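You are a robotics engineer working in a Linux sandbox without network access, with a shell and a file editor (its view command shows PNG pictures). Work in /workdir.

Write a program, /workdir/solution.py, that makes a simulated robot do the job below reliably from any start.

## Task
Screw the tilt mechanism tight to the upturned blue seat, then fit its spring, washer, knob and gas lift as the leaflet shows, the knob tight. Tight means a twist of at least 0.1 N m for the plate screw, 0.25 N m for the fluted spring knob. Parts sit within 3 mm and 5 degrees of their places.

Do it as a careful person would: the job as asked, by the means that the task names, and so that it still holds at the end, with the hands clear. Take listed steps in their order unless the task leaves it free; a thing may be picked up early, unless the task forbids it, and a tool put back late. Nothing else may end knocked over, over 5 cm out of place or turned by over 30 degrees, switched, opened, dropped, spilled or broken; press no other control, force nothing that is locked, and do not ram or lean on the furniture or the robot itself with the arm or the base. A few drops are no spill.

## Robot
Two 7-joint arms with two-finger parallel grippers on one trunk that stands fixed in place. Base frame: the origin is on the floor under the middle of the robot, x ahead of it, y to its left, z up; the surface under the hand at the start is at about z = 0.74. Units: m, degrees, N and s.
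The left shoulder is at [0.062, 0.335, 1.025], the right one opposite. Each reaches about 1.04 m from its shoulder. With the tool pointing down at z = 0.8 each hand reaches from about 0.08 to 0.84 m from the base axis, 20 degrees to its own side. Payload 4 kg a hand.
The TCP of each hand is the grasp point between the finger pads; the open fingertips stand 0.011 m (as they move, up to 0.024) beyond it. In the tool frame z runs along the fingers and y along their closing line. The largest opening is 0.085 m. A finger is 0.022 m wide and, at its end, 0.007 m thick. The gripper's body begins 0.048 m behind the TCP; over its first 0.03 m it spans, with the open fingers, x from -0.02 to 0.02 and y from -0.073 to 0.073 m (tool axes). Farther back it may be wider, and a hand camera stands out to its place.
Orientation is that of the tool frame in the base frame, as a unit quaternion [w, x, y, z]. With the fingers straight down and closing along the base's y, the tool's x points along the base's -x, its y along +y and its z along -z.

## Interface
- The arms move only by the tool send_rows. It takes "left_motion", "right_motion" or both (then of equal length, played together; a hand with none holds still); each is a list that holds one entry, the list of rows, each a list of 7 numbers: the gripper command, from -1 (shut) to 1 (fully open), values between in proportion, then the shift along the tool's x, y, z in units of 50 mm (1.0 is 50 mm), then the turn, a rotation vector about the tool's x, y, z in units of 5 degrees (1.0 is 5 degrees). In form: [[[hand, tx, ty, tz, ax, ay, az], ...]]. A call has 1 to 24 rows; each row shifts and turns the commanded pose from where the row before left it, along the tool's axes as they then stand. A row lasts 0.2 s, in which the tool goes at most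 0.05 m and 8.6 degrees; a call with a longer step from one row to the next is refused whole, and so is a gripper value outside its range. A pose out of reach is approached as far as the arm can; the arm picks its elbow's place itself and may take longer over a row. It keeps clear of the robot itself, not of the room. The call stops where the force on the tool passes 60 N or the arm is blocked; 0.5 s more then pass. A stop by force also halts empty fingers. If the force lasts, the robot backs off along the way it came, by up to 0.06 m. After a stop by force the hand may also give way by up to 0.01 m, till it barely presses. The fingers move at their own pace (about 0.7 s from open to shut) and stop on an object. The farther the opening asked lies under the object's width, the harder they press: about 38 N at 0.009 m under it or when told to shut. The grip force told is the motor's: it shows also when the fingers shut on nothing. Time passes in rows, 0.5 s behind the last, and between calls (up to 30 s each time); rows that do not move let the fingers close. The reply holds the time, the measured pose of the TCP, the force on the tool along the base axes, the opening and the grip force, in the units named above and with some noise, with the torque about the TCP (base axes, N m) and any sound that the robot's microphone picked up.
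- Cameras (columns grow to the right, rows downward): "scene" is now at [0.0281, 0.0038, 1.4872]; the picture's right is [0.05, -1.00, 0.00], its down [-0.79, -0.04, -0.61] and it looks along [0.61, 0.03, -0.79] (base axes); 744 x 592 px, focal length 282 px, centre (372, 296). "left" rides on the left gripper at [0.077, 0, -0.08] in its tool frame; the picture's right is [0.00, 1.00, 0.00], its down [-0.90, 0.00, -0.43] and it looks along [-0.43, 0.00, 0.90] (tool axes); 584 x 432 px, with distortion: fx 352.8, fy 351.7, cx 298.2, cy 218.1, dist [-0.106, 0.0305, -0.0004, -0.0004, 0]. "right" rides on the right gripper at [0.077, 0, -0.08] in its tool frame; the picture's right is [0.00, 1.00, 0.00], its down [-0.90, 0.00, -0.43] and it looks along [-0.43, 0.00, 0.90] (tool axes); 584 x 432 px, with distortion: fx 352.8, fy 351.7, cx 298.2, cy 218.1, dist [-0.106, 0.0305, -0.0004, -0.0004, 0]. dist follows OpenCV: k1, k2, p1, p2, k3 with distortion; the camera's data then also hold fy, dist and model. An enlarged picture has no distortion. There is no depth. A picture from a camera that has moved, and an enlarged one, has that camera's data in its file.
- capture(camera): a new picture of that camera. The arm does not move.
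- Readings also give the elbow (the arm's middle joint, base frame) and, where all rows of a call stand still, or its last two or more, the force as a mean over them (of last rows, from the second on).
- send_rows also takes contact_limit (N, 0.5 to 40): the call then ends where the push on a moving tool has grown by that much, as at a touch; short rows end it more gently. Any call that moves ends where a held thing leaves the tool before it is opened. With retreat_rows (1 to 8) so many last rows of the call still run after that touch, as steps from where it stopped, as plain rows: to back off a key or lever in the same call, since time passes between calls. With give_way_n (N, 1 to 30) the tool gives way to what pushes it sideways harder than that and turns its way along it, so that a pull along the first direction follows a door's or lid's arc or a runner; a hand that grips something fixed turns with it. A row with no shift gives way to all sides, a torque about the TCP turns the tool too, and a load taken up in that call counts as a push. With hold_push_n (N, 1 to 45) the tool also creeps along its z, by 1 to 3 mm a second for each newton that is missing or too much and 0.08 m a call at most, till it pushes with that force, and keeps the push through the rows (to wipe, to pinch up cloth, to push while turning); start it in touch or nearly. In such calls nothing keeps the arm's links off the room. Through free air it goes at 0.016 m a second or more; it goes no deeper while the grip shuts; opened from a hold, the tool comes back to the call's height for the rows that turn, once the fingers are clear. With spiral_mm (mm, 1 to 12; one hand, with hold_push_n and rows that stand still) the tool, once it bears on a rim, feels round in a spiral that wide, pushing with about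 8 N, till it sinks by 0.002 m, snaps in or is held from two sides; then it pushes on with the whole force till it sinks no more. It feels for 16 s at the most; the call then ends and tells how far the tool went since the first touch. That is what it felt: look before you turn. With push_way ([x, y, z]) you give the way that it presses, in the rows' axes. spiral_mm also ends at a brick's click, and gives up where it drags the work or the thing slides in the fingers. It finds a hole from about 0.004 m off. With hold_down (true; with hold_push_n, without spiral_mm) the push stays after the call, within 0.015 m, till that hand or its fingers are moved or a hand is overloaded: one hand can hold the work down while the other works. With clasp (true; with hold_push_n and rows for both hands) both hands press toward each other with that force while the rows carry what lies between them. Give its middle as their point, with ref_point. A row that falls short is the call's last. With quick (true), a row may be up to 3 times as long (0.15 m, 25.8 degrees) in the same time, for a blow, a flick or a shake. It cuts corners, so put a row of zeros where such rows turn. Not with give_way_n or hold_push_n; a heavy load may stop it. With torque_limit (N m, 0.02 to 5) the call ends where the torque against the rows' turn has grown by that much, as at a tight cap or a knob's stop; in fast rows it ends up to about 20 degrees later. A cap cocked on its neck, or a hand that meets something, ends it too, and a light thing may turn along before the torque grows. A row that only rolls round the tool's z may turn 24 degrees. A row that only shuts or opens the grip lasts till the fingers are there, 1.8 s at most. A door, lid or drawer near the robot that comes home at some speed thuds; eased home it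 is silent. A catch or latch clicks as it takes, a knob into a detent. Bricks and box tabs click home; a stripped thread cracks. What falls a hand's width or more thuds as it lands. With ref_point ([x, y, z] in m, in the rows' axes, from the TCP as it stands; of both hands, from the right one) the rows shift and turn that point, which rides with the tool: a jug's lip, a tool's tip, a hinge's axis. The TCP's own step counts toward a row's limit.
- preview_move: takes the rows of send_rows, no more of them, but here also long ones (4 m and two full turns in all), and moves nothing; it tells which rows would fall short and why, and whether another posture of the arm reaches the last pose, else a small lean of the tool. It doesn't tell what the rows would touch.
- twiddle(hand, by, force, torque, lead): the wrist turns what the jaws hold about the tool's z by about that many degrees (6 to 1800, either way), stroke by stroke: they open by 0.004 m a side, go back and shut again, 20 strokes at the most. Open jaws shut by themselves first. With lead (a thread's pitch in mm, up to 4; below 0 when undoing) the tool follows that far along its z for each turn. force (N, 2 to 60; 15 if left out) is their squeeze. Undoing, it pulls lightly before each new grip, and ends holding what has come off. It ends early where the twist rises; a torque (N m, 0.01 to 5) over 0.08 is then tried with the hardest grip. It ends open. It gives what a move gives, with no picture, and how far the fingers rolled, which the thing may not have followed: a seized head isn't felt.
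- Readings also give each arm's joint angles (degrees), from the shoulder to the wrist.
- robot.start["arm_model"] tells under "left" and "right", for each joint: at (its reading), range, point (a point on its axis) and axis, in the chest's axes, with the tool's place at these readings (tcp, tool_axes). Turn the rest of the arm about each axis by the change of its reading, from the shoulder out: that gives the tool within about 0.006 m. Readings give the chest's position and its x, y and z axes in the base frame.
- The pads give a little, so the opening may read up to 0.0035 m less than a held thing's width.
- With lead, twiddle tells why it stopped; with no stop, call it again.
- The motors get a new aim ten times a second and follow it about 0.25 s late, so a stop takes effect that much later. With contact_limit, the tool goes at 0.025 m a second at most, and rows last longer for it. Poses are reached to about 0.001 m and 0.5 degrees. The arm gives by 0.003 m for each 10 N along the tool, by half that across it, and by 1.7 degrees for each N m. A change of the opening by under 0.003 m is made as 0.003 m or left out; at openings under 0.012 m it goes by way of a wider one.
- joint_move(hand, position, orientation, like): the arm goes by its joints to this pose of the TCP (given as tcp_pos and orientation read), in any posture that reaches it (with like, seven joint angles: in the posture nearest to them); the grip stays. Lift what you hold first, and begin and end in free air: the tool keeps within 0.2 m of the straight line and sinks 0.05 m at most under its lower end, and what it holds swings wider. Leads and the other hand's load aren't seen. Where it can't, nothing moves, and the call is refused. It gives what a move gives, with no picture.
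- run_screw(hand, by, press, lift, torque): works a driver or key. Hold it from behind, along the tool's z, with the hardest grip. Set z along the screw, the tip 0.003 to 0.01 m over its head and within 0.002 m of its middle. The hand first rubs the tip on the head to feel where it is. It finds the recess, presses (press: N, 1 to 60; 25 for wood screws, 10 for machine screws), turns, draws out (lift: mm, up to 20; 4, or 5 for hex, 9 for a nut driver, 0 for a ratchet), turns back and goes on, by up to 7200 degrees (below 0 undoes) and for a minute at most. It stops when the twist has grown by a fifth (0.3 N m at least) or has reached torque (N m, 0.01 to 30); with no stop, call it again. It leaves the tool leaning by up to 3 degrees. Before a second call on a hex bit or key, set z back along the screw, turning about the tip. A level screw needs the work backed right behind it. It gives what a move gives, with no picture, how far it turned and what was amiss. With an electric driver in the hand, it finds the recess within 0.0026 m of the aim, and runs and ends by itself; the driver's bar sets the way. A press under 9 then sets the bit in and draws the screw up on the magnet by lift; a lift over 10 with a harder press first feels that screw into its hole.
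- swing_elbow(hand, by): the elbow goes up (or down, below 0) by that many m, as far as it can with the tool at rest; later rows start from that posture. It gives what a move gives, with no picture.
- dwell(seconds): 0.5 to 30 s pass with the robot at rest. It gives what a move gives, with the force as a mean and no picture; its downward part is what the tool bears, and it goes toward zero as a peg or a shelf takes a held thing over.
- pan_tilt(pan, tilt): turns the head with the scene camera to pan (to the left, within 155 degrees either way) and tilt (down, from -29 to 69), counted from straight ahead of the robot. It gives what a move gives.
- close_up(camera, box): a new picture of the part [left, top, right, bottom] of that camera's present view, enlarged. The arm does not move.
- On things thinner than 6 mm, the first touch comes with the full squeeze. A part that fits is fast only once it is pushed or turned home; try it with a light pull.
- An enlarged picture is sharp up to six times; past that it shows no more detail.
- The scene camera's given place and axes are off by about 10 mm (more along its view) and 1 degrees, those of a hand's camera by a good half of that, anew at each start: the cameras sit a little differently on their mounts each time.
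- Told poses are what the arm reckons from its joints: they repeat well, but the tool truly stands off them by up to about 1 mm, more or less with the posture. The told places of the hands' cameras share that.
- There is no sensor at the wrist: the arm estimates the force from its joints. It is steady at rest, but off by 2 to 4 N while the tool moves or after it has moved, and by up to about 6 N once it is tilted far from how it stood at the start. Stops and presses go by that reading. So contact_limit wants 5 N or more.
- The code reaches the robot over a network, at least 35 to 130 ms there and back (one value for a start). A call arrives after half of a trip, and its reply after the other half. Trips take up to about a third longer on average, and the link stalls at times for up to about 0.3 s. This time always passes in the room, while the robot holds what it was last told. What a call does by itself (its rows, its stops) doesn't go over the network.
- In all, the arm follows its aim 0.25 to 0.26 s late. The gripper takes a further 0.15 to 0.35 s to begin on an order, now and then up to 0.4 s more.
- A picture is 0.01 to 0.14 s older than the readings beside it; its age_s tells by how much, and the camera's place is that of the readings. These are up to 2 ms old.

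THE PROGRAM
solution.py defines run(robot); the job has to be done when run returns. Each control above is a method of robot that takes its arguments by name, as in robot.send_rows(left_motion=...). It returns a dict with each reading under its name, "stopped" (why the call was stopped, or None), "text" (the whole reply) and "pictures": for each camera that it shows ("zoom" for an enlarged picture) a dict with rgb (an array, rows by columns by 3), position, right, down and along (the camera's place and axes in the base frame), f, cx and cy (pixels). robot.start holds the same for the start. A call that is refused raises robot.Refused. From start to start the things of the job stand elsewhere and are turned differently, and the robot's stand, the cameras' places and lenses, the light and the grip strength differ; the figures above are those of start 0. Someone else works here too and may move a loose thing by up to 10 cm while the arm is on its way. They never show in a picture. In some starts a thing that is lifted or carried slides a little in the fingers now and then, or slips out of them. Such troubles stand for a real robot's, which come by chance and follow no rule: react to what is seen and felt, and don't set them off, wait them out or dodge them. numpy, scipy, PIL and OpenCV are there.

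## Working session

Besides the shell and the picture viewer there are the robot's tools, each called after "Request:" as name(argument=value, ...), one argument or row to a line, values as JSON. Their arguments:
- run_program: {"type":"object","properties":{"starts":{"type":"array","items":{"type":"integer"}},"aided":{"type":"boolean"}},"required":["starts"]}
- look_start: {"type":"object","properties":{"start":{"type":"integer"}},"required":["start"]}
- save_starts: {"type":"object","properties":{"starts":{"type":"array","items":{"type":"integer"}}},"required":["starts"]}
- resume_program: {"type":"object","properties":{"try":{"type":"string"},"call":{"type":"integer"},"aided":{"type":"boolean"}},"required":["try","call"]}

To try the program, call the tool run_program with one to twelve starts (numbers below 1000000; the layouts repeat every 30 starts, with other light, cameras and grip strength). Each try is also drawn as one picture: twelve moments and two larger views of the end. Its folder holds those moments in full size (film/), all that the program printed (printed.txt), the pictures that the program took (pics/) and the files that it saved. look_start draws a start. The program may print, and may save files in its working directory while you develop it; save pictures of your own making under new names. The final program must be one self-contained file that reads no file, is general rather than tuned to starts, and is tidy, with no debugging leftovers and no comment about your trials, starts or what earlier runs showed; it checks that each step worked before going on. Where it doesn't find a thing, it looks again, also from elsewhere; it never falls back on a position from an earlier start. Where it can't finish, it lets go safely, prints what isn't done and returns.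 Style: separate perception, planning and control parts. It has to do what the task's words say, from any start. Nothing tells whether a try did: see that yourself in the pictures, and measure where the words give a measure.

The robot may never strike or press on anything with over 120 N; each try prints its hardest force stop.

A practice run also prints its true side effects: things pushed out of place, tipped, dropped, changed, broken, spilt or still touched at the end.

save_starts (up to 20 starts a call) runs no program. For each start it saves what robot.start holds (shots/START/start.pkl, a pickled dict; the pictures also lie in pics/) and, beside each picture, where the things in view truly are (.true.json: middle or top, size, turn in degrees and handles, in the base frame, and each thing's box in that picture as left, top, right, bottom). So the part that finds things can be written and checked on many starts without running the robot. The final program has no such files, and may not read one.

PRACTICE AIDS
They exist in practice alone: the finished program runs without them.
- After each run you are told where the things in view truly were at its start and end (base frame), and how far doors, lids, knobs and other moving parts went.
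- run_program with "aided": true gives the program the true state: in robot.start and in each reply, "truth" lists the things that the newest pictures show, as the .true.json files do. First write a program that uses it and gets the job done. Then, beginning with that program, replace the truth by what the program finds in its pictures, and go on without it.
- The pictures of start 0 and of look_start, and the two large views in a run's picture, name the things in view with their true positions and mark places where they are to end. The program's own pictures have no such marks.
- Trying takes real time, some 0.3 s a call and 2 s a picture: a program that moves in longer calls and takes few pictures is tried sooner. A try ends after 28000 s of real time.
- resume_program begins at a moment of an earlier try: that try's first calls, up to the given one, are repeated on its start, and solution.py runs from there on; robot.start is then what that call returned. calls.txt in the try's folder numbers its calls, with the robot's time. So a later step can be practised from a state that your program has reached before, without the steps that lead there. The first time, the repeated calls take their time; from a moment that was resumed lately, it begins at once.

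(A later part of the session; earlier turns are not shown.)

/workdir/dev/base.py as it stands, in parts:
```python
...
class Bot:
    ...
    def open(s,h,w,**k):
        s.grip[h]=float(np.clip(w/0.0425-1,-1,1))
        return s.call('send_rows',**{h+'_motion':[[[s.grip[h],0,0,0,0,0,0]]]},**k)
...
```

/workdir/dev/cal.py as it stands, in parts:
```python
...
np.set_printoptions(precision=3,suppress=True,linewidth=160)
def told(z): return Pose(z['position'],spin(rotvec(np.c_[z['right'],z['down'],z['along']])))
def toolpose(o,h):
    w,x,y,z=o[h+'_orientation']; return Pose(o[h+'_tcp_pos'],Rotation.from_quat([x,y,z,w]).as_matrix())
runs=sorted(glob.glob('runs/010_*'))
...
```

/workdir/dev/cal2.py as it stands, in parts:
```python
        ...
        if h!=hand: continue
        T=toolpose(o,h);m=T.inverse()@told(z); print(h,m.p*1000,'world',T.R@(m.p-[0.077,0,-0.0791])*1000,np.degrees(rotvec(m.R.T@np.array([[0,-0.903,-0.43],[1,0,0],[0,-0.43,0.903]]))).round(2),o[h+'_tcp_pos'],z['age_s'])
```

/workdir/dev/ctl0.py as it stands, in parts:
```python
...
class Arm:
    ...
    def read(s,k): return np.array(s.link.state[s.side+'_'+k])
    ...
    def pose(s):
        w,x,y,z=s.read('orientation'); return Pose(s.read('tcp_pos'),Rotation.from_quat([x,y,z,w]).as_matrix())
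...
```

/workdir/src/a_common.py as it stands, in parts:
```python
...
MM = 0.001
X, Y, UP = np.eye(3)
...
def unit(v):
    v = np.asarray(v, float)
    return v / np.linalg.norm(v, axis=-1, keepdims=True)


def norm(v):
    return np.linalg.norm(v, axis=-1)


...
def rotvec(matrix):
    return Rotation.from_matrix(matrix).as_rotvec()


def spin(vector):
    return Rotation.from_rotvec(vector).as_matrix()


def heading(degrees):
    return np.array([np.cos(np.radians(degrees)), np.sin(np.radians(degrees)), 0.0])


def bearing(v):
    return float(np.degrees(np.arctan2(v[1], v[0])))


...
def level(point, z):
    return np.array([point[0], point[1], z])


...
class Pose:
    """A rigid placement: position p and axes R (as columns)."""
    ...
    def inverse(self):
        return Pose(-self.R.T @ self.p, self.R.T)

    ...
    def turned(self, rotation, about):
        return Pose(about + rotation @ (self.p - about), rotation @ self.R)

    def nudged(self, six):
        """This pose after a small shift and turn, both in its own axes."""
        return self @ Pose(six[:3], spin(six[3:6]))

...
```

View /workdir/pics/s.png

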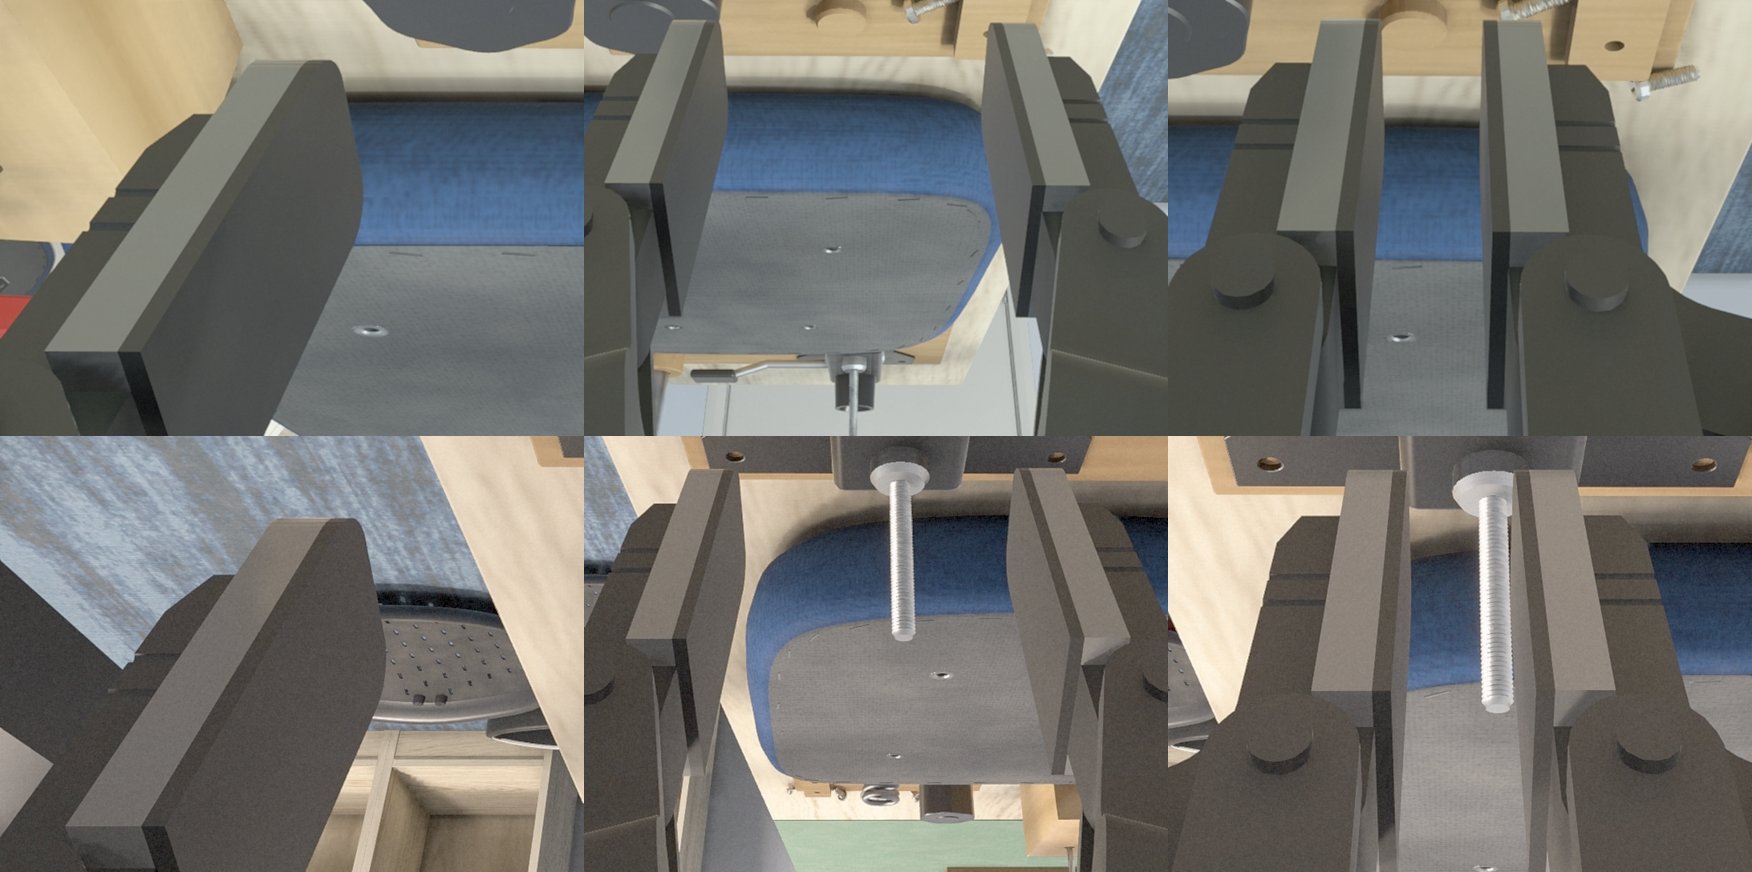

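```bash
cd /workdir && cat > src/b1_view.py <<'E'

# ======================================================================================
# Perception
# ======================================================================================

MOUNT = Pose([0.077, 0.0, -0.079], spin(rotvec([[0, -0.903, -0.43], [1, 0, 0], [0, -0.43, 0.903]])))


def camera_pose(picture):
    axes = np.column_stack([picture["right"], picture["down"], picture["along"]])
    return Pose(picture["position"], spin(rotvec(axes)))


def sample(image, uv):
    """Bilinear values of an image at pixel places of any shape."""
    flat = np.asarray(uv, np.float32).reshape(-1, 2)
    padded = np.concatenate([flat, np.zeros((-len(flat) % 1024, 2), np.float32)])
    values = cv2.remap(image, padded.reshape(-1, 1024, 2), None, cv2.INTER_LINEAR,
                       borderMode=cv2.BORDER_REPLICATE)
    return values.reshape(len(padded), -1)[:len(flat)].reshape(uv.shape[:-1] + image.shape[2:])


class View:
    """An undistorted picture together with the pose of its camera."""

    def __init__(self, picture, pose):
        self.rgb = np.asarray(picture["rgb"], np.float32)
        self.pose = pose
        self.f = picture["f"]
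        self.centre = np.array([picture["cx"], picture["cy"]]) - 0.5
        self.size = np.array(self.rgb.shape[1::-1])
        self.tone = np.log(self.rgb + 12.0)
        self._slopes = {}

    @property
    def eye(self):
        return self.pose.p

    def project(self, points):
        local = (np.asarray(points) - self.pose.p) @ self.pose.R
        return self.centre + self.f * local[..., :2] / np.maximum(local[..., 2:], 1e-3)

    def ray(self, uv):
        xy = (np.asarray(uv, float) - self.centre) / self.f
        return unit(np.concatenate([xy, np.ones_like(xy[..., :1])], -1) @ self.pose.R.T)

    def at_height(self, uv, z):
        ray = self.ray(uv)
        return self.eye + ray * (z - self.eye[2]) / ray[..., 2:]

    def inside(self, uv, border=2):
        return np.all((uv >= border) & (uv < self.size - 1 - border), -1)

    def pixels(self, length, point):
        """How many pixels a length spans at the point."""
        return self.f * length / max((np.asarray(point) - self.eye) @ self.pose.axis, 0.02)

    def slopes(self, blur):
        """The change of log colour across a step of that blur: rows, columns, colour by way."""
        blur = max(0.7, round(blur * 2) / 2)
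        if blur not in self._slopes:
            soft = cv2.GaussianBlur(self.tone, (0, 0), blur)
            self._slopes[blur] = [cv2.Sobel(soft, cv2.CV_32F, dx, 1 - dx) * (blur * 2.5 / 8)
                                  for dx in (1, 0)]
        return self._slopes[blur]

    def contrast(self, uv, normal, signed, blur):
        """The step in log colour along the normals; signed ones count only dark to light."""
        gx, gy = self.slopes(blur)
        step = sample(gx, uv) * normal[..., :1] + sample(gy, uv) * normal[..., 1:]
        free = np.sqrt((step ** 2).mean(-1))
        return np.where(signed, np.maximum(step.mean(-1), 0), free) * self.inside(uv)

    def from_above(self, centre, half, pitch):
        """The picture laid on the level plane through centre, with each cell's place."""
        ticks = np.arange(-half, half + pitch / 2, pitch)
        places = centre + ticks[:, None, None] * X + ticks[None, :, None] * Y
        uv = self.project(places)
        blur = 0.4 * self.pixels(pitch, centre)
        source = cv2.GaussianBlur(self.rgb, (0, 0), blur) if blur > 0.6 else self.rgb
        return sample(source, uv), places, self.inside(uv)


# An outline is an array with a row for each sample of a model's edges: its place, the edge's
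# direction, and the way toward the lighter side (zeros where either side may be lighter).

def edges(points, tangents, lighter=(0, 0, 0)):
    return np.hstack(np.broadcast_arrays(points, tangents, np.asarray(lighter, float)))


def line(a, b, count, lighter=(0, 0, 0)):
    a, b = np.array(a, float), np.array(b, float)
    return edges(a + ((np.arange(count) + 0.5) / count)[:, None] * (b - a), unit(b - a), lighter)


def ring(centre, radius, count, outward=0, start=0.0, span=360.0):
    """A circle about the z axis; outward is 1 where it is lighter outside, -1 inside."""
    a = np.radians(start + span * (np.arange(count) + 0.5) / count)
    radial = np.column_stack([np.cos(a), np.sin(a), 0 * a])
    return edges(np.asarray(centre) + radius * radial, np.cross(UP, radial), outward * radial)


def flanks(centre, radius, low, high, eye, count, outward=0):
    """The two contour lines of a cylinder about the z axis, as seen from the eye."""
    offset = (eye - centre) * [1, 1, 0]
    half = np.degrees(np.arccos(min(radius / max(norm(offset), 1e-6), 1.0)))
    sides = [heading(bearing(offset) + s * half) for s in (1, -1)]
    return np.vstack([line(level(centre + radius * side, low), level(centre + radius * side, high),
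                           count, outward * side) for side in sides])


def placed(outline, pose):
    return np.hstack([pose(outline[:, :3]), outline[:, 3:6] @ pose.R.T, outline[:, 6:] @ pose.R.T])


def trace(view, outline):
    """An outline in the picture: places, normals toward the lighter side, and which are signed."""
    points = outline[..., :3]
    uv = view.project(points)
    tangent = view.project(points + 1e-4 * outline[..., 3:6]) - uv
    normal = tangent[..., ::-1] * [1, -1] / np.maximum(norm(tangent), 1e-9)[..., None]
    side = ((view.project(points + 1e-4 * outline[..., 6:]) - uv) * normal).sum(-1)
    return uv, normal * np.where(side < 0, -1, 1)[..., None], outline[..., 6:].any(-1)


def support(view, outline, blur, full=0.25):
    """From 0 to 1, how well the picture's edges bear out outlines (any leading shape)."""
    return np.tanh(view.contrast(*trace(view, outline), blur) / full).mean(-1)


def nearest_edges(view, outline, reach, full=0.25):
    """For each sample the clearest edge within reach (pixels): place, normal and weight."""
    uv, normal, signed = trace(view, outline)
    steps = np.linspace(-reach, reach, 2 * int(min(max(reach * 1.5, 4), 12)) + 1)
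    places = uv[:, None] + steps[:, None] * normal[:, None]
    profile = view.contrast(places, normal[:, None], signed[:, None], reach / 5)
    peaks = (profile[:, 1:-1] >= profile[:, :-2]) & (profile[:, 1:-1] > profile[:, 2:])
    merit = peaks * np.sqrt(profile[:, 1:-1]) * np.exp(-0.5 * (steps[1:-1] / reach) ** 2)
    best = merit.argmax(1) + 1
    a, b, c = (profile[np.arange(len(uv)), best + k] for k in (-1, 0, 1))
    fine = np.clip(0.5 * (a - c) / np.minimum(a - 2 * b + c, -1e-9), -0.5, 0.5)
    offset = steps[best] + fine * (steps[1] - steps[0])
    weight = np.tanh(b / full) * (merit.max(1) > 0)
    return uv + offset[:, None] * normal, normal, weight


def fit_outline(views, model, x, spread, reaches, full=0.25):
    """Moves the parameters x until model(x, view) lies on the pictures' edges.

    spread is how far each parameter may plausibly be off, reaches the search widths in metres.
    Returns the parameters and the share of the samples in view that ended on an edge.
    """
    guess, x, spread = np.array(x, float), np.array(x, float), np.array(spread, float)
    for reach in reaches:
        found = []
        for view in views:
            outline = model(x, view)
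            width = max(view.pixels(reach, outline[:, :3].mean(0)), 2.0)
            found.append((view, width, *nearest_edges(view, outline, width, full)))

        def misses(x):
            return [((view.project(model(x, view)[:, :3]) - uv) * normal).sum(1) / (0.25 * width)
                    for view, width, uv, normal, _ in found]

        weights = np.concatenate([item[4] for item in found])
        for _ in range(3):
            miss = np.concatenate(misses(x))
            slope = np.column_stack([(np.concatenate(misses(x + 1e-3 * step)) - miss) / 1e-3
                                     for step in np.diag(spread)])
            w = weights / (1 + miss ** 2)
            x = x - spread * np.linalg.solve(slope.T * w @ slope + np.eye(len(x)),
                                             slope.T @ (w * miss) + (x - guess) / spread)
    seen = np.concatenate([view.inside(view.project(model(x, view)[:, :3])) for view in views])
    hit = (np.abs(np.concatenate(misses(x))) < 1.5) & (weights > 0.2)
    return x, float((hit & seen).sum() / max(seen.sum(), 0.4 * len(seen)))

E
cat > dev/env.py <<'E'
import pickle,sys,glob,json,os,time
for _f in sorted(glob.glob('/workdir/src/[a-c]*.py')): exec(compile(open(_f).read(),_f,'exec'))
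np.set_printoptions(precision=3,suppress=True,linewidth=170)
def toolpose(o,h,z=None):
    w,x,y,zz=o[h+'_orientation']; T=Pose(o[h+'_tcp_pos'],Rotation.from_quat([x,y,zz,w]).as_matrix())
    if z is not None: T=Pose(T.p,camera_pose(z).R@MOUNT.R.T)
    return T
def draw(view,outline=None,col=(255,0,0),im=None,gamma=0.6,r=1):
    if im is None: im=np.ascontiguousarray((255*(view.rgb/255.)**gamma).astype(np.uint8))
    if outline is not None:
        for u,v in view.project(np.atleast_2d(outline)[:,:3]):
            if abs(u)<5000 and abs(v)<5000: cv2.circle(im,(int(round(u*8)),int(round(v*8))),8*r,col,-1,cv2.LINE_AA,3)
    return im
def show(ims,cols=3,w=584,name='s'):
    ims=[cv2.resize(i,(w,int(i.shape[0]*w/i.shape[1])),interpolation=cv2.INTER_AREA) for i in ims];h=max(i.shape[0] for i in ims)
    W=np.zeros((h*((len(ims)+cols-1)//cols),w*cols,3),np.uint8)
    for k,i in enumerate(ims): W[k//cols*h:k//cols*h+i.shape[0],k%cols*w:k%cols*w+w]=i if i.ndim==3 else i[...,None]
    cv2.imwrite(f'/workdir/pics/{name}.png',W[...,::-1])
def label(im,t): cv2.putText(im,str(t),(4,16),0,0.55,(255,255,0),2); return im
E
cat > dev/cal4.py <<'E'
exec(open('/workdir/dev/env.py').read())
mot=pickle.load(open('dev/cal.pkl','rb'))
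G0=np.array([1.5,7.5,-26.5,-16.0,-13.7,36.3,0.0,37.5])*MM  # a,b,z85,z42,z12,tip,inner,len
def pads(w,G):
    a,b,z85,z42,z12,tip,inner,ln=G; z0=z85 if w>0.06 else z42 if w>0.03 else z12; out=[]
    for s in(1,-1):
        y=lambda d:s*(w/2+d)
        out+=[line([.011,y(a),z0+.001],[.011,y(a),z0+.031],12,s*Y),line([.011,y(b),z0+.001],[.011,y(b),z0+.022],10,-s*Y),
              line([.011,y(a+.0005),z0],[.011,y(b-.0005),z0],8,UP),line([.0102,y(a),z0+tip],[.0102,y(b-.0005),z0+tip],8),
              line([-.011,y(inner),z0+.008],[-.011,y(inner),z0+.030],8),line([-.006,y(inner),z0+ln],[.006,y(inner),z0+ln],5)]
    return np.vstack(out)
sets=[]
for r in sorted(glob.glob('runs/010_*')):
    log=pickle.load(open(r+'/log.pkl','rb'))
    for hand in('left','right'):
        V=[]
        for h,o,z,t in log[14:]:
            if h==hand: v=View(z,MOUNT); v.w=o[h+'_opening']; V.append(v)
        g=np.arange(-15,15.1,1.5)*MM;T=np.array(list(itertools.product(g,g,g)));sc=0
        for v in V:
            o=pads(v.w,G0);O=np.tile(o,(len(T),1,1));O[...,:3]-=T[:,None];sc=sc+support(v,O,v.pixels(0.0006,[0,0,0]))
        t=T[np.argmax(sc)];x=np.r_[MOUNT.R.T@t,0,0,0]
        sets.append([r,hand,V,x])
def model(x,v,G): return placed(pads(v.w,G),MOUNT@MOUNT.nudged(x).inverse())
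G=G0.copy();S=np.array([1e3]*3+[57.3]*3)
for it in range(4):
    found=[]
    for s in sets:
        s[3],q=fit_outline(s[2],lambda x,v:model(x,v,G),s[3],[.005]*3+[.01]*3,[.002,.0012,.0006] if it==0 else [.0006,.0004])
        found.append([nearest_edges(v,model(s[3],v,G),v.pixels([.0012,.0008,.0005,.0004][it],[0,0,0])) for v in s[2]])
        if it==3: print(s[0],s[1],round(q,2),s[3]*S,'diff to motion',(s[3]-mot[s[0],s[1]])*S)
    def res(X):
        out=[]
        for k,s in enumerate(sets):
            x=X[8+6*k:14+6*k]
            for v,(uv,n,w) in zip(s[2],found[k]): out.append(((v.project(model(x,v,X[:8])[:,:3])-uv)*n).sum(1)*np.sqrt(w))
        return np.concatenate(out)
    R=least_squares(res,np.r_[G,np.concatenate([s[3] for s in sets])],loss='cauchy',f_scale=0.5,x_scale=1e-3,max_nfev=8);G=R.x[:8]
    for k,s in enumerate(sets): s[3]=R.x[8+6*k:14+6*k]
    print(G*1000,np.median(abs(R.fun[R.fun!=0])))
show([draw(v,model(s[3],v,G)) for s in sets[1:3] for v in s[2][1:]])
E
time python3 dev/cal4.py
```

```text
[  1.546   6.61  -26.634 -15.65  -13.528  35.96    0.025  37.664] 0.45419953806902125
[  1.561   6.597 -26.856 -15.5   -13.381  35.72    0.026  37.776] 0.29581749357104037
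[  1.539   6.58  -44.346 -33.049 -30.939  35.199   0.006  37.537] 0.16273120269915986
runs/010_start17 left 0.93 [ -0.821   9.999 -17.956   0.15    0.374   0.051] diff to motion [ -0.591   9.515 -21.822   0.083   0.14   -0.069]
runs/010_start17 right 0.99 [ -2.444  15.278 -27.974   0.405  -0.506  -0.324] diff to motion [  0.532   7.445 -21.425   0.105  -0.117   0.128]
runs/010_start28 left 0.96 [  0.562   7.982 -10.756  -0.172   0.985   0.524] diff to motion [ -0.525  10.557 -16.407   0.321   0.141   0.153]
runs/010_start28 right 0.96 [  2.335  10.098 -21.025  -0.34    0.409  -0.439] diff to motion [ -0.197   7.975 -18.14    0.148   0.062  -0.003]
runs/010_start3 left 0.91 [ -3.737  11.151 -21.535  -0.366   0.186   0.082] diff to motion [  0.699   8.569 -23.98   -0.053  -0.016   0.122]
runs/010_start3 right 0.95 [  4.812  12.198 -20.326   0.365   0.172   0.295] diff to motion [  1.093   9.167 -22.866   0.317  -0.173   0.078]
runs/010_start8 left 0.93 [  1.619  11.891 -21.875   0.15   -0.489   0.404] diff to motion [  0.847   7.916 -13.543  -0.13   -0.093  -0.158]
runs/010_start8 right 0.95 [ -0.868  12.755 -12.635  -0.401  -0.123   0.072] diff to motion [ -0.327   7.434 -13.181  -0.158   0.038   0.02 ]
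[ 1.538  6.579 38.467 49.765 51.871 35.187  0.002 37.526] 0.14977752263532385
real	0m32.460s
user	0m32.189s
sys	0m2.586s
```

View /workdir/pics/s.png

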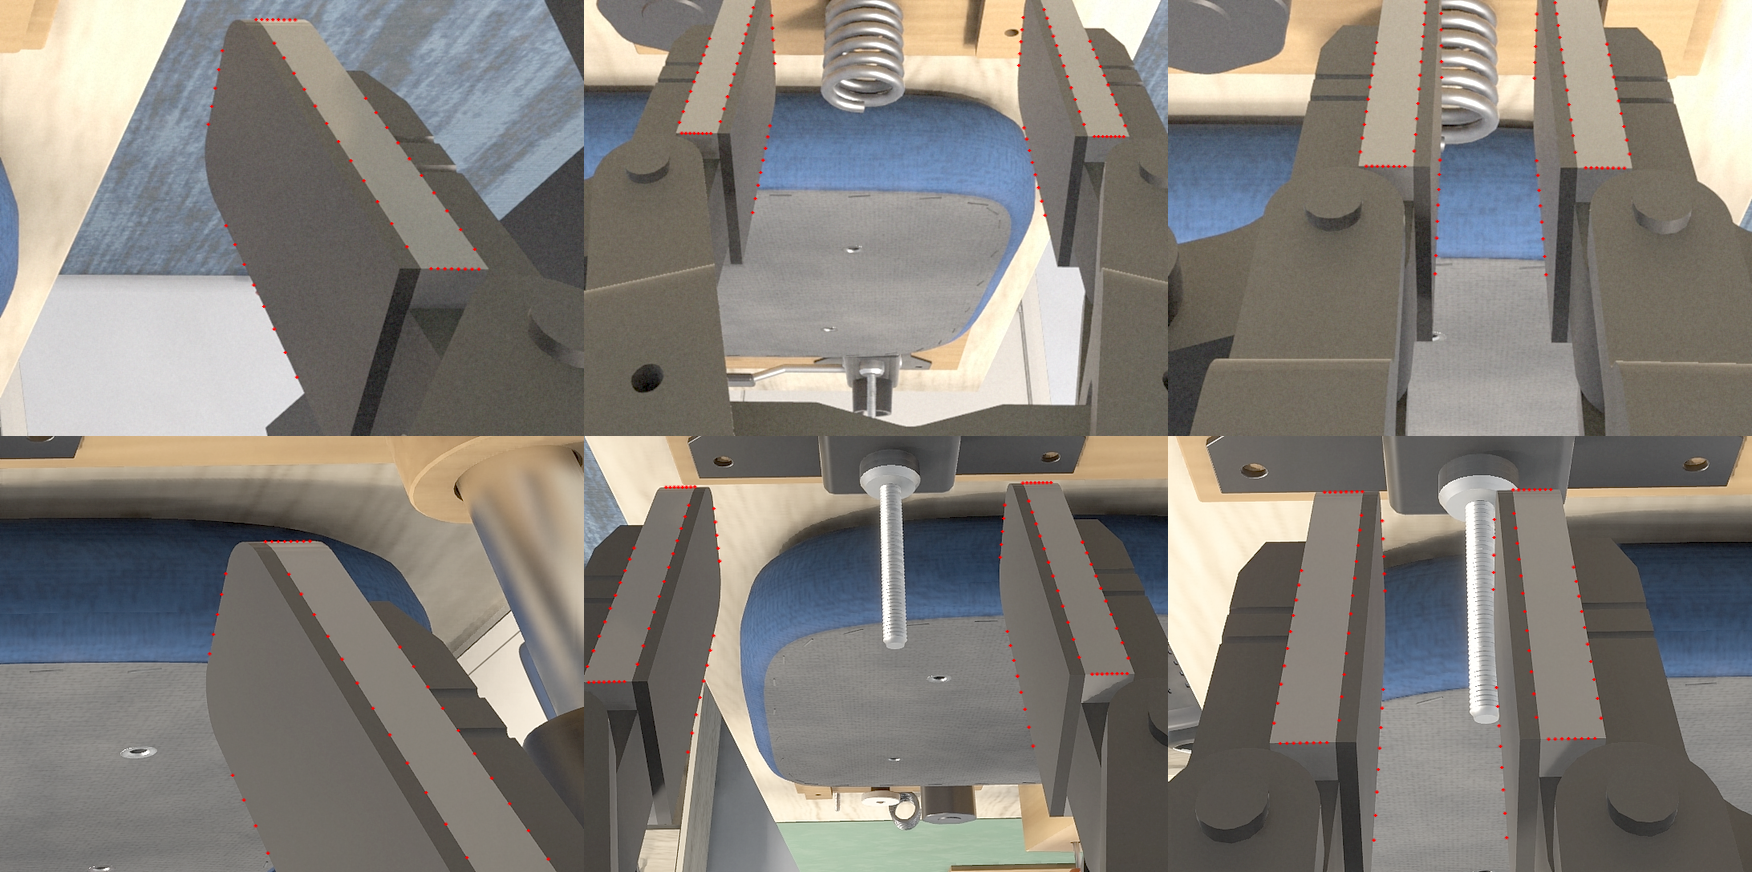

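```bash
cd /workdir && cat > dev/cal5.py <<'E'
exec(open('/workdir/dev/cal4.py').read().split('G=G0.copy()')[0].replace('[1.5,7.5,-26.5,-16.0,-13.7,36.3,0.0,37.5]','[1.54,6.58,-26.5,-15.2,-13.1,35.19,0.0,37.5]'))
G=G0;S=np.array([1e3]*3+[57.3]*3)
sift=cv2.SIFT_create(contrastThreshold=0.01)
D=[]
for s in sets:
    s[3],q=fit_outline(s[2],lambda x,v:model(x,v,G),s[3],[.005]*3+[.01]*3,[.002,.0012,.0006,.0004,.0003])
    V=[]
    for h,o,z,t in pickle.load(open(s[0]+'/log.pkl','rb'))[:14]:
        if h!=s[1]: continue
        g=cv2.cvtColor(z['rgb'],cv2.COLOR_RGB2GRAY);g=(255*(g/255.)**0.7).astype(np.uint8)
        m=np.full(g.shape,255,np.uint8); m[260:,:215]=0; m[260:,380:]=0; m[420:]=0
        k,d=sift.detectAndCompute(g,m)
        V.append(dict(T=[toolpose(o,h,z),camera_pose(z)@MOUNT.inverse()],x=np.c_[(np.array([a.pt for a in k])-0.25+0.5-[z['cx'],z['cy']])/z['f'],np.ones(len(k))],d=d,f=z['f']))
    Mm=[]
    for i,j in itertools.combinations(range(len(V)),2):
        mm=[a for a,b in cv2.BFMatcher().knnMatch(V[i]['d'],V[j]['d'],k=2) if a.distance<0.8*b.distance]
        Mm.append((i,j,V[i]['x'][[a.queryIdx for a in mm]],V[j]['x'][[a.trainIdx for a in mm]]))
    D.append((V,Mm))
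def epi(k,x,src,dz=0):
    V,Mm=D[k];T=[v['T'][src]@Pose([0,0,dz])@MOUNT.nudged(x) for v in V];out=[]
    for i,j,a,b in Mm:
        A=a@T[i].R.T;B=b@T[j].R.T;t=T[i].p-T[j].p
        n1=np.cross(t,B)@T[i].R;n2=np.cross(t,A)@T[j].R
        out.append(np.sum(A*np.cross(t,B),1)/np.sqrt((n1[:,:2]**2).sum(1)+(n2[:,:2]**2).sum(1))*V[0]['f'])
    return np.concatenate(out)
for src in(0,1):
    for dz in(-1,0,1):
        print(src,dz,[round(float(np.median(abs(e[abs(e)<2]))),2) for e in (epi(k,s[3],src,dz*MM) for k,s in enumerate(sets))])
for k,s in enumerate(sets):
    # rotate about the pads only
    def X6(r):
        c=MOUNT.nudged(s[3]).turned(spin(MOUNT.R@r),np.array([0.011,0,0]));d=MOUNT.inverse()@c;return np.r_[d.p,rotvec(d.R)]
    line_=''
    for src in(0,1):
        r=least_squares(lambda r:epi(k,X6(r),src),np.zeros(3),loss='cauchy',f_scale=0.4,x_scale=1e-3);e=r.fun
        line_+=f' {np.degrees(r.x)} {np.median(abs(e[abs(e)<2])):.2f}'
    print(s[0][-7:],s[1],s[3]*S,line_)
E
time python3 dev/cal5.py
```

```text
0 -1 [0.35, 0.37, 0.47, 0.5, 0.5, 0.38, 0.35, 0.32]
0 0 [0.36, 0.36, 0.48, 0.52, 0.49, 0.38, 0.33, 0.3]
0 1 [0.35, 0.36, 0.48, 0.53, 0.5, 0.38, 0.31, 0.29]
1 -1 [0.39, 0.29, 0.56, 0.31, 0.53, 0.37, 0.37, 0.34]
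1 0 [0.38, 0.3, 0.56, 0.31, 0.52, 0.38, 0.35, 0.33]
1 1 [0.37, 0.3, 0.56, 0.32, 0.52, 0.38, 0.33, 0.32]
start17 left [-0.831  2.316 -1.849  0.142  0.377  0.048]  [ 0.04  -0.059  0.013] 0.35 [ 0.101  0.017 -0.013] 0.37
start17 right [ -2.462   7.581 -11.859   0.39   -0.498  -0.326]  [-0.022  0.068 -0.129] 0.35 [-0.066  0.018 -0.049] 0.31
start28 left [ 0.579  0.302  5.349 -0.177  0.979  0.532]  [-0.076 -0.003 -0.033] 0.47 [-0.057 -0.052  0.01 ] 0.55
start28 right [ 2.327  2.427 -4.916 -0.339  0.412 -0.44 ]  [-0.239 -0.095  0.123] 0.44 [-0.176 -0.048  0.046] 0.27
_start3 left [-3.733  3.481 -5.425 -0.364  0.185  0.085]  [ 0.071 -0.107 -0.054] 0.39 [ 0.098 -0.098 -0.078] 0.42
_start3 right [ 4.79   4.54  -4.222  0.374  0.182  0.29 ]  [-0.134  0.002 -0.086] 0.31 [-0.123  0.006 -0.088] 0.32
_start8 left [ 1.595  4.189 -5.76   0.133 -0.477  0.402]  [ 0.044 -0.079  0.066] 0.30 [ 0.073 -0.087  0.096] 0.34
_start8 right [-0.871  5.058  3.475 -0.418 -0.122  0.071]  [ 0.23   0.029 -0.072] 0.26 [ 0.208  0.003 -0.006] 0.26
real	0m23.526s
user	0m26.413s
sys	0m2.528s
```

```bash
cd /workdir; ls; ls src dev runs; cat src/a_common.py src/b1_view.py
```

```text
dev
pics
runs
shots
solution.py
src
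start0
tab.py
dev:
ba.py
base.py
cal.pkl
cal.py
cal2.py
cal3.py
cal4.py
cal5.py
ctl0.py
e1.py
env.py
k2.py
kin.py
m1.py
sheet.py

runs:
002_start1
004_start0
005_start0
006_start0
007_start0
008_start22
009_start22
010_start17
010_start28
010_start3
010_start8

src:
a_common.py
b1_view.py
c_kin.py
"""Assembles the tilt mechanism, its screws, spring, washer, knob and gas lift on a seat."""
import itertools

import cv2
import numpy as np
from scipy import ndimage
from scipy.optimize import least_squares
from scipy.spatial.transform import Rotation

# ======================================================================================
# Geometry
# ======================================================================================

MM = 0.001
X, Y, UP = np.eye(3)


class Failure(Exception):
    """A step of the job did not work."""


def unit(v):
    v = np.asarray(v, float)
    return v / np.linalg.norm(v, axis=-1, keepdims=True)


def norm(v):
    return np.linalg.norm(v, axis=-1)


def turn(axis, degrees):
    return Rotation.from_rotvec(unit(axis) * np.radians(degrees)).as_matrix()


def rotvec(matrix):
    return Rotation.from_matrix(matrix).as_rotvec()


def spin(vector):
    return Rotation.from_rotvec(vector).as_matrix()


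def heading(degrees):
    return np.array([np.cos(np.radians(degrees)), np.sin(np.radians(degrees)), 0.0])


def bearing(v):
    return float(np.degrees(np.arctan2(v[1], v[0])))


def angle(a, b):
    return float(np.degrees(np.arccos(np.clip(unit(a) @ unit(b), -1, 1))))


def wrap(degrees, period=360.0):
    return (degrees + period / 2) % period - period / 2


def swing(a, b):
    """The smallest rotation that takes direction a to direction b."""
    axis = np.cross(unit(a), unit(b))
    if norm(axis) < 1e-9:
        return np.eye(3) if np.dot(a, b) > 0 else turn(across(a)[0], 180)
    return turn(axis, angle(a, b))


def across(axis):
    """Two unit vectors square to the axis and to each other."""
    axis = unit(axis)
    u = unit(np.cross(axis, X if abs(axis[0]) < 0.8 else Y))
    return u, np.cross(axis, u)


def level(point, z):
    return np.array([point[0], point[1], z])


def tool_axes(yaw, pitch):
    """Fingers down, then swung by pitch toward the heading yaw; the camera trails them."""
    return turn(UP, yaw) @ np.diag([-1.0, 1.0, -1.0]) @ turn(Y, -pitch)


class Pose:
    """A rigid placement: position p and axes R (as columns)."""

    def __init__(self, p=(0, 0, 0), R=None):
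        self.p = np.array(p, float)
        self.R = np.eye(3) if R is None else np.array(R, float)

    def __matmul__(self, other):
        return Pose(self.p + self.R @ other.p, self.R @ other.R)

    def __call__(self, points):
        return np.asarray(points, float) @ self.R.T + self.p

    def inverse(self):
        return Pose(-self.R.T @ self.p, self.R.T)

    def shifted(self, offset):
        return Pose(self.p + offset, self.R)

    def turned(self, rotation, about):
        return Pose(about + rotation @ (self.p - about), rotation @ self.R)

    def nudged(self, six):
        """This pose after a small shift and turn, both in its own axes."""
        return self @ Pose(six[:3], spin(six[3:6]))

    def gap(self, other):
        """Distance (m) and angle (degrees) to another pose."""
        return norm(other.p - self.p), np.degrees(norm(rotvec(self.R.T @ other.R)))

    def toward(self, other, share):
        return Pose(self.p + share * (other.p - self.p),
                    self.R @ spin(share * rotvec(self.R.T @ other.R)))

    @property
    def axis(self):
        return self.R[:, 2]

    @property
    def yaw(self):
        return bearing(self.R[:, 0])


# ======================================================================================
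# Perception
# ======================================================================================

MOUNT = Pose([0.077, 0.0, -0.079], spin(rotvec([[0, -0.903, -0.43], [1, 0, 0], [0, -0.43, 0.903]])))


def camera_pose(picture):
    axes = np.column_stack([picture["right"], picture["down"], picture["along"]])
    return Pose(picture["position"], spin(rotvec(axes)))


def sample(image, uv):
    """Bilinear values of an image at pixel places of any shape."""
    flat = np.asarray(uv, np.float32).reshape(-1, 2)
    padded = np.concatenate([flat, np.zeros((-len(flat) % 1024, 2), np.float32)])
    values = cv2.remap(image, padded.reshape(-1, 1024, 2), None, cv2.INTER_LINEAR,
                       borderMode=cv2.BORDER_REPLICATE)
    return values.reshape(len(padded), -1)[:len(flat)].reshape(uv.shape[:-1] + image.shape[2:])


class View:
    """An undistorted picture together with the pose of its camera."""

    def __init__(self, picture, pose):
        self.rgb = np.asarray(picture["rgb"], np.float32)
        self.pose = pose
        self.f = picture["f"]
        self.centre = np.array([picture["cx"], picture["cy"]]) - 0.5
        self.size = np.array(self.rgb.shape[1::-1])
        self.tone = np.log(self.rgb + 12.0)
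        self._slopes = {}

    @property
    def eye(self):
        return self.pose.p

    def project(self, points):
        local = (np.asarray(points) - self.pose.p) @ self.pose.R
        return self.centre + self.f * local[..., :2] / np.maximum(local[..., 2:], 1e-3)

    def ray(self, uv):
        xy = (np.asarray(uv, float) - self.centre) / self.f
        return unit(np.concatenate([xy, np.ones_like(xy[..., :1])], -1) @ self.pose.R.T)

    def at_height(self, uv, z):
        ray = self.ray(uv)
        return self.eye + ray * (z - self.eye[2]) / ray[..., 2:]

    def inside(self, uv, border=2):
        return np.all((uv >= border) & (uv < self.size - 1 - border), -1)

    def pixels(self, length, point):
        """How many pixels a length spans at the point."""
        return self.f * length / max((np.asarray(point) - self.eye) @ self.pose.axis, 0.02)

    def slopes(self, blur):
        """The change of log colour across a step of that blur: rows, columns, colour by way."""
        blur = max(0.7, round(blur * 2) / 2)
        if blur not in self._slopes:
            soft = cv2.GaussianBlur(self.tone, (0, 0), blur)
            self._slopes[blur] = [cv2.Sobel(soft, cv2.CV_32F, dx, 1 - dx) * (blur * 2.5 / 8)
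                                  for dx in (1, 0)]
        return self._slopes[blur]

    def contrast(self, uv, normal, signed, blur):
        """The step in log colour along the normals; signed ones count only dark to light."""
        gx, gy = self.slopes(blur)
        step = sample(gx, uv) * normal[..., :1] + sample(gy, uv) * normal[..., 1:]
        free = np.sqrt((step ** 2).mean(-1))
        return np.where(signed, np.maximum(step.mean(-1), 0), free) * self.inside(uv)

    def from_above(self, centre, half, pitch):
        """The picture laid on the level plane through centre, with each cell's place."""
        ticks = np.arange(-half, half + pitch / 2, pitch)
        places = centre + ticks[:, None, None] * X + ticks[None, :, None] * Y
        uv = self.project(places)
        blur = 0.4 * self.pixels(pitch, centre)
        source = cv2.GaussianBlur(self.rgb, (0, 0), blur) if blur > 0.6 else self.rgb
        return sample(source, uv), places, self.inside(uv)


# An outline is an array with a row for each sample of a model's edges: its place, the edge's
# direction, and the way toward the lighter side (zeros where either side may be lighter).

def edges(points, tangents, lighter=(0, 0, 0)):
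    return np.hstack(np.broadcast_arrays(points, tangents, np.asarray(lighter, float)))


def line(a, b, count, lighter=(0, 0, 0)):
    a, b = np.array(a, float), np.array(b, float)
    return edges(a + ((np.arange(count) + 0.5) / count)[:, None] * (b - a), unit(b - a), lighter)


def ring(centre, radius, count, outward=0, start=0.0, span=360.0):
    """A circle about the z axis; outward is 1 where it is lighter outside, -1 inside."""
    a = np.radians(start + span * (np.arange(count) + 0.5) / count)
    radial = np.column_stack([np.cos(a), np.sin(a), 0 * a])
    return edges(np.asarray(centre) + radius * radial, np.cross(UP, radial), outward * radial)


def flanks(centre, radius, low, high, eye, count, outward=0):
    """The two contour lines of a cylinder about the z axis, as seen from the eye."""
    offset = (eye - centre) * [1, 1, 0]
    half = np.degrees(np.arccos(min(radius / max(norm(offset), 1e-6), 1.0)))
    sides = [heading(bearing(offset) + s * half) for s in (1, -1)]
    return np.vstack([line(level(centre + radius * side, low), level(centre + radius * side, high),
                           count, outward * side) for side in sides])


def placed(outline, pose):
    return np.hstack([pose(outline[:, :3]), outline[:, 3:6] @ pose.R.T, outline[:, 6:] @ pose.R.T])


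def trace(view, outline):
    """An outline in the picture: places, normals toward the lighter side, and which are signed."""
    points = outline[..., :3]
    uv = view.project(points)
    tangent = view.project(points + 1e-4 * outline[..., 3:6]) - uv
    normal = tangent[..., ::-1] * [1, -1] / np.maximum(norm(tangent), 1e-9)[..., None]
    side = ((view.project(points + 1e-4 * outline[..., 6:]) - uv) * normal).sum(-1)
    return uv, normal * np.where(side < 0, -1, 1)[..., None], outline[..., 6:].any(-1)


def support(view, outline, blur, full=0.25):
    """From 0 to 1, how well the picture's edges bear out outlines (any leading shape)."""
    return np.tanh(view.contrast(*trace(view, outline), blur) / full).mean(-1)


def nearest_edges(view, outline, reach, full=0.25):
    """For each sample the clearest edge within reach (pixels): place, normal and weight."""
    uv, normal, signed = trace(view, outline)
    steps = np.linspace(-reach, reach, 2 * int(min(max(reach * 1.5, 4), 12)) + 1)
    places = uv[:, None] + steps[:, None] * normal[:, None]
    profile = view.contrast(places, normal[:, None], signed[:, None], reach / 5)
    peaks = (profile[:, 1:-1] >= profile[:, :-2]) & (profile[:, 1:-1] > profile[:, 2:])
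    merit = peaks * np.sqrt(profile[:, 1:-1]) * np.exp(-0.5 * (steps[1:-1] / reach) ** 2)
    best = merit.argmax(1) + 1
    a, b, c = (profile[np.arange(len(uv)), best + k] for k in (-1, 0, 1))
    fine = np.clip(0.5 * (a - c) / np.minimum(a - 2 * b + c, -1e-9), -0.5, 0.5)
    offset = steps[best] + fine * (steps[1] - steps[0])
    weight = np.tanh(b / full) * (merit.max(1) > 0)
    return uv + offset[:, None] * normal, normal, weight


def fit_outline(views, model, x, spread, reaches, full=0.25):
    """Moves the parameters x until model(x, view) lies on the pictures' edges.

    spread is how far each parameter may plausibly be off, reaches the search widths in metres.
    Returns the parameters and the share of the samples in view that ended on an edge.
    """
    guess, x, spread = np.array(x, float), np.array(x, float), np.array(spread, float)
    for reach in reaches:
        found = []
        for view in views:
            outline = model(x, view)
            width = max(view.pixels(reach, outline[:, :3].mean(0)), 2.0)
            found.append((view, width, *nearest_edges(view, outline, width, full)))

        def misses(x):
            return [((view.project(model(x, view)[:, :3]) - uv) * normal).sum(1) / (0.25 * width)
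                    for view, width, uv, normal, _ in found]

        weights = np.concatenate([item[4] for item in found])
        for _ in range(3):
            miss = np.concatenate(misses(x))
            slope = np.column_stack([(np.concatenate(misses(x + 1e-3 * step)) - miss) / 1e-3
                                     for step in np.diag(spread)])
            w = weights / (1 + miss ** 2)
            x = x - spread * np.linalg.solve(slope.T * w @ slope + np.eye(len(x)),
                                             slope.T @ (w * miss) + (x - guess) / spread)
    seen = np.concatenate([view.inside(view.project(model(x, view)[:, :3])) for view in views])
    hit = (np.abs(np.concatenate(misses(x))) < 1.5) & (weights > 0.2)
    return x, float((hit & seen).sum() / max(seen.sum(), 0.4 * len(seen)))
```

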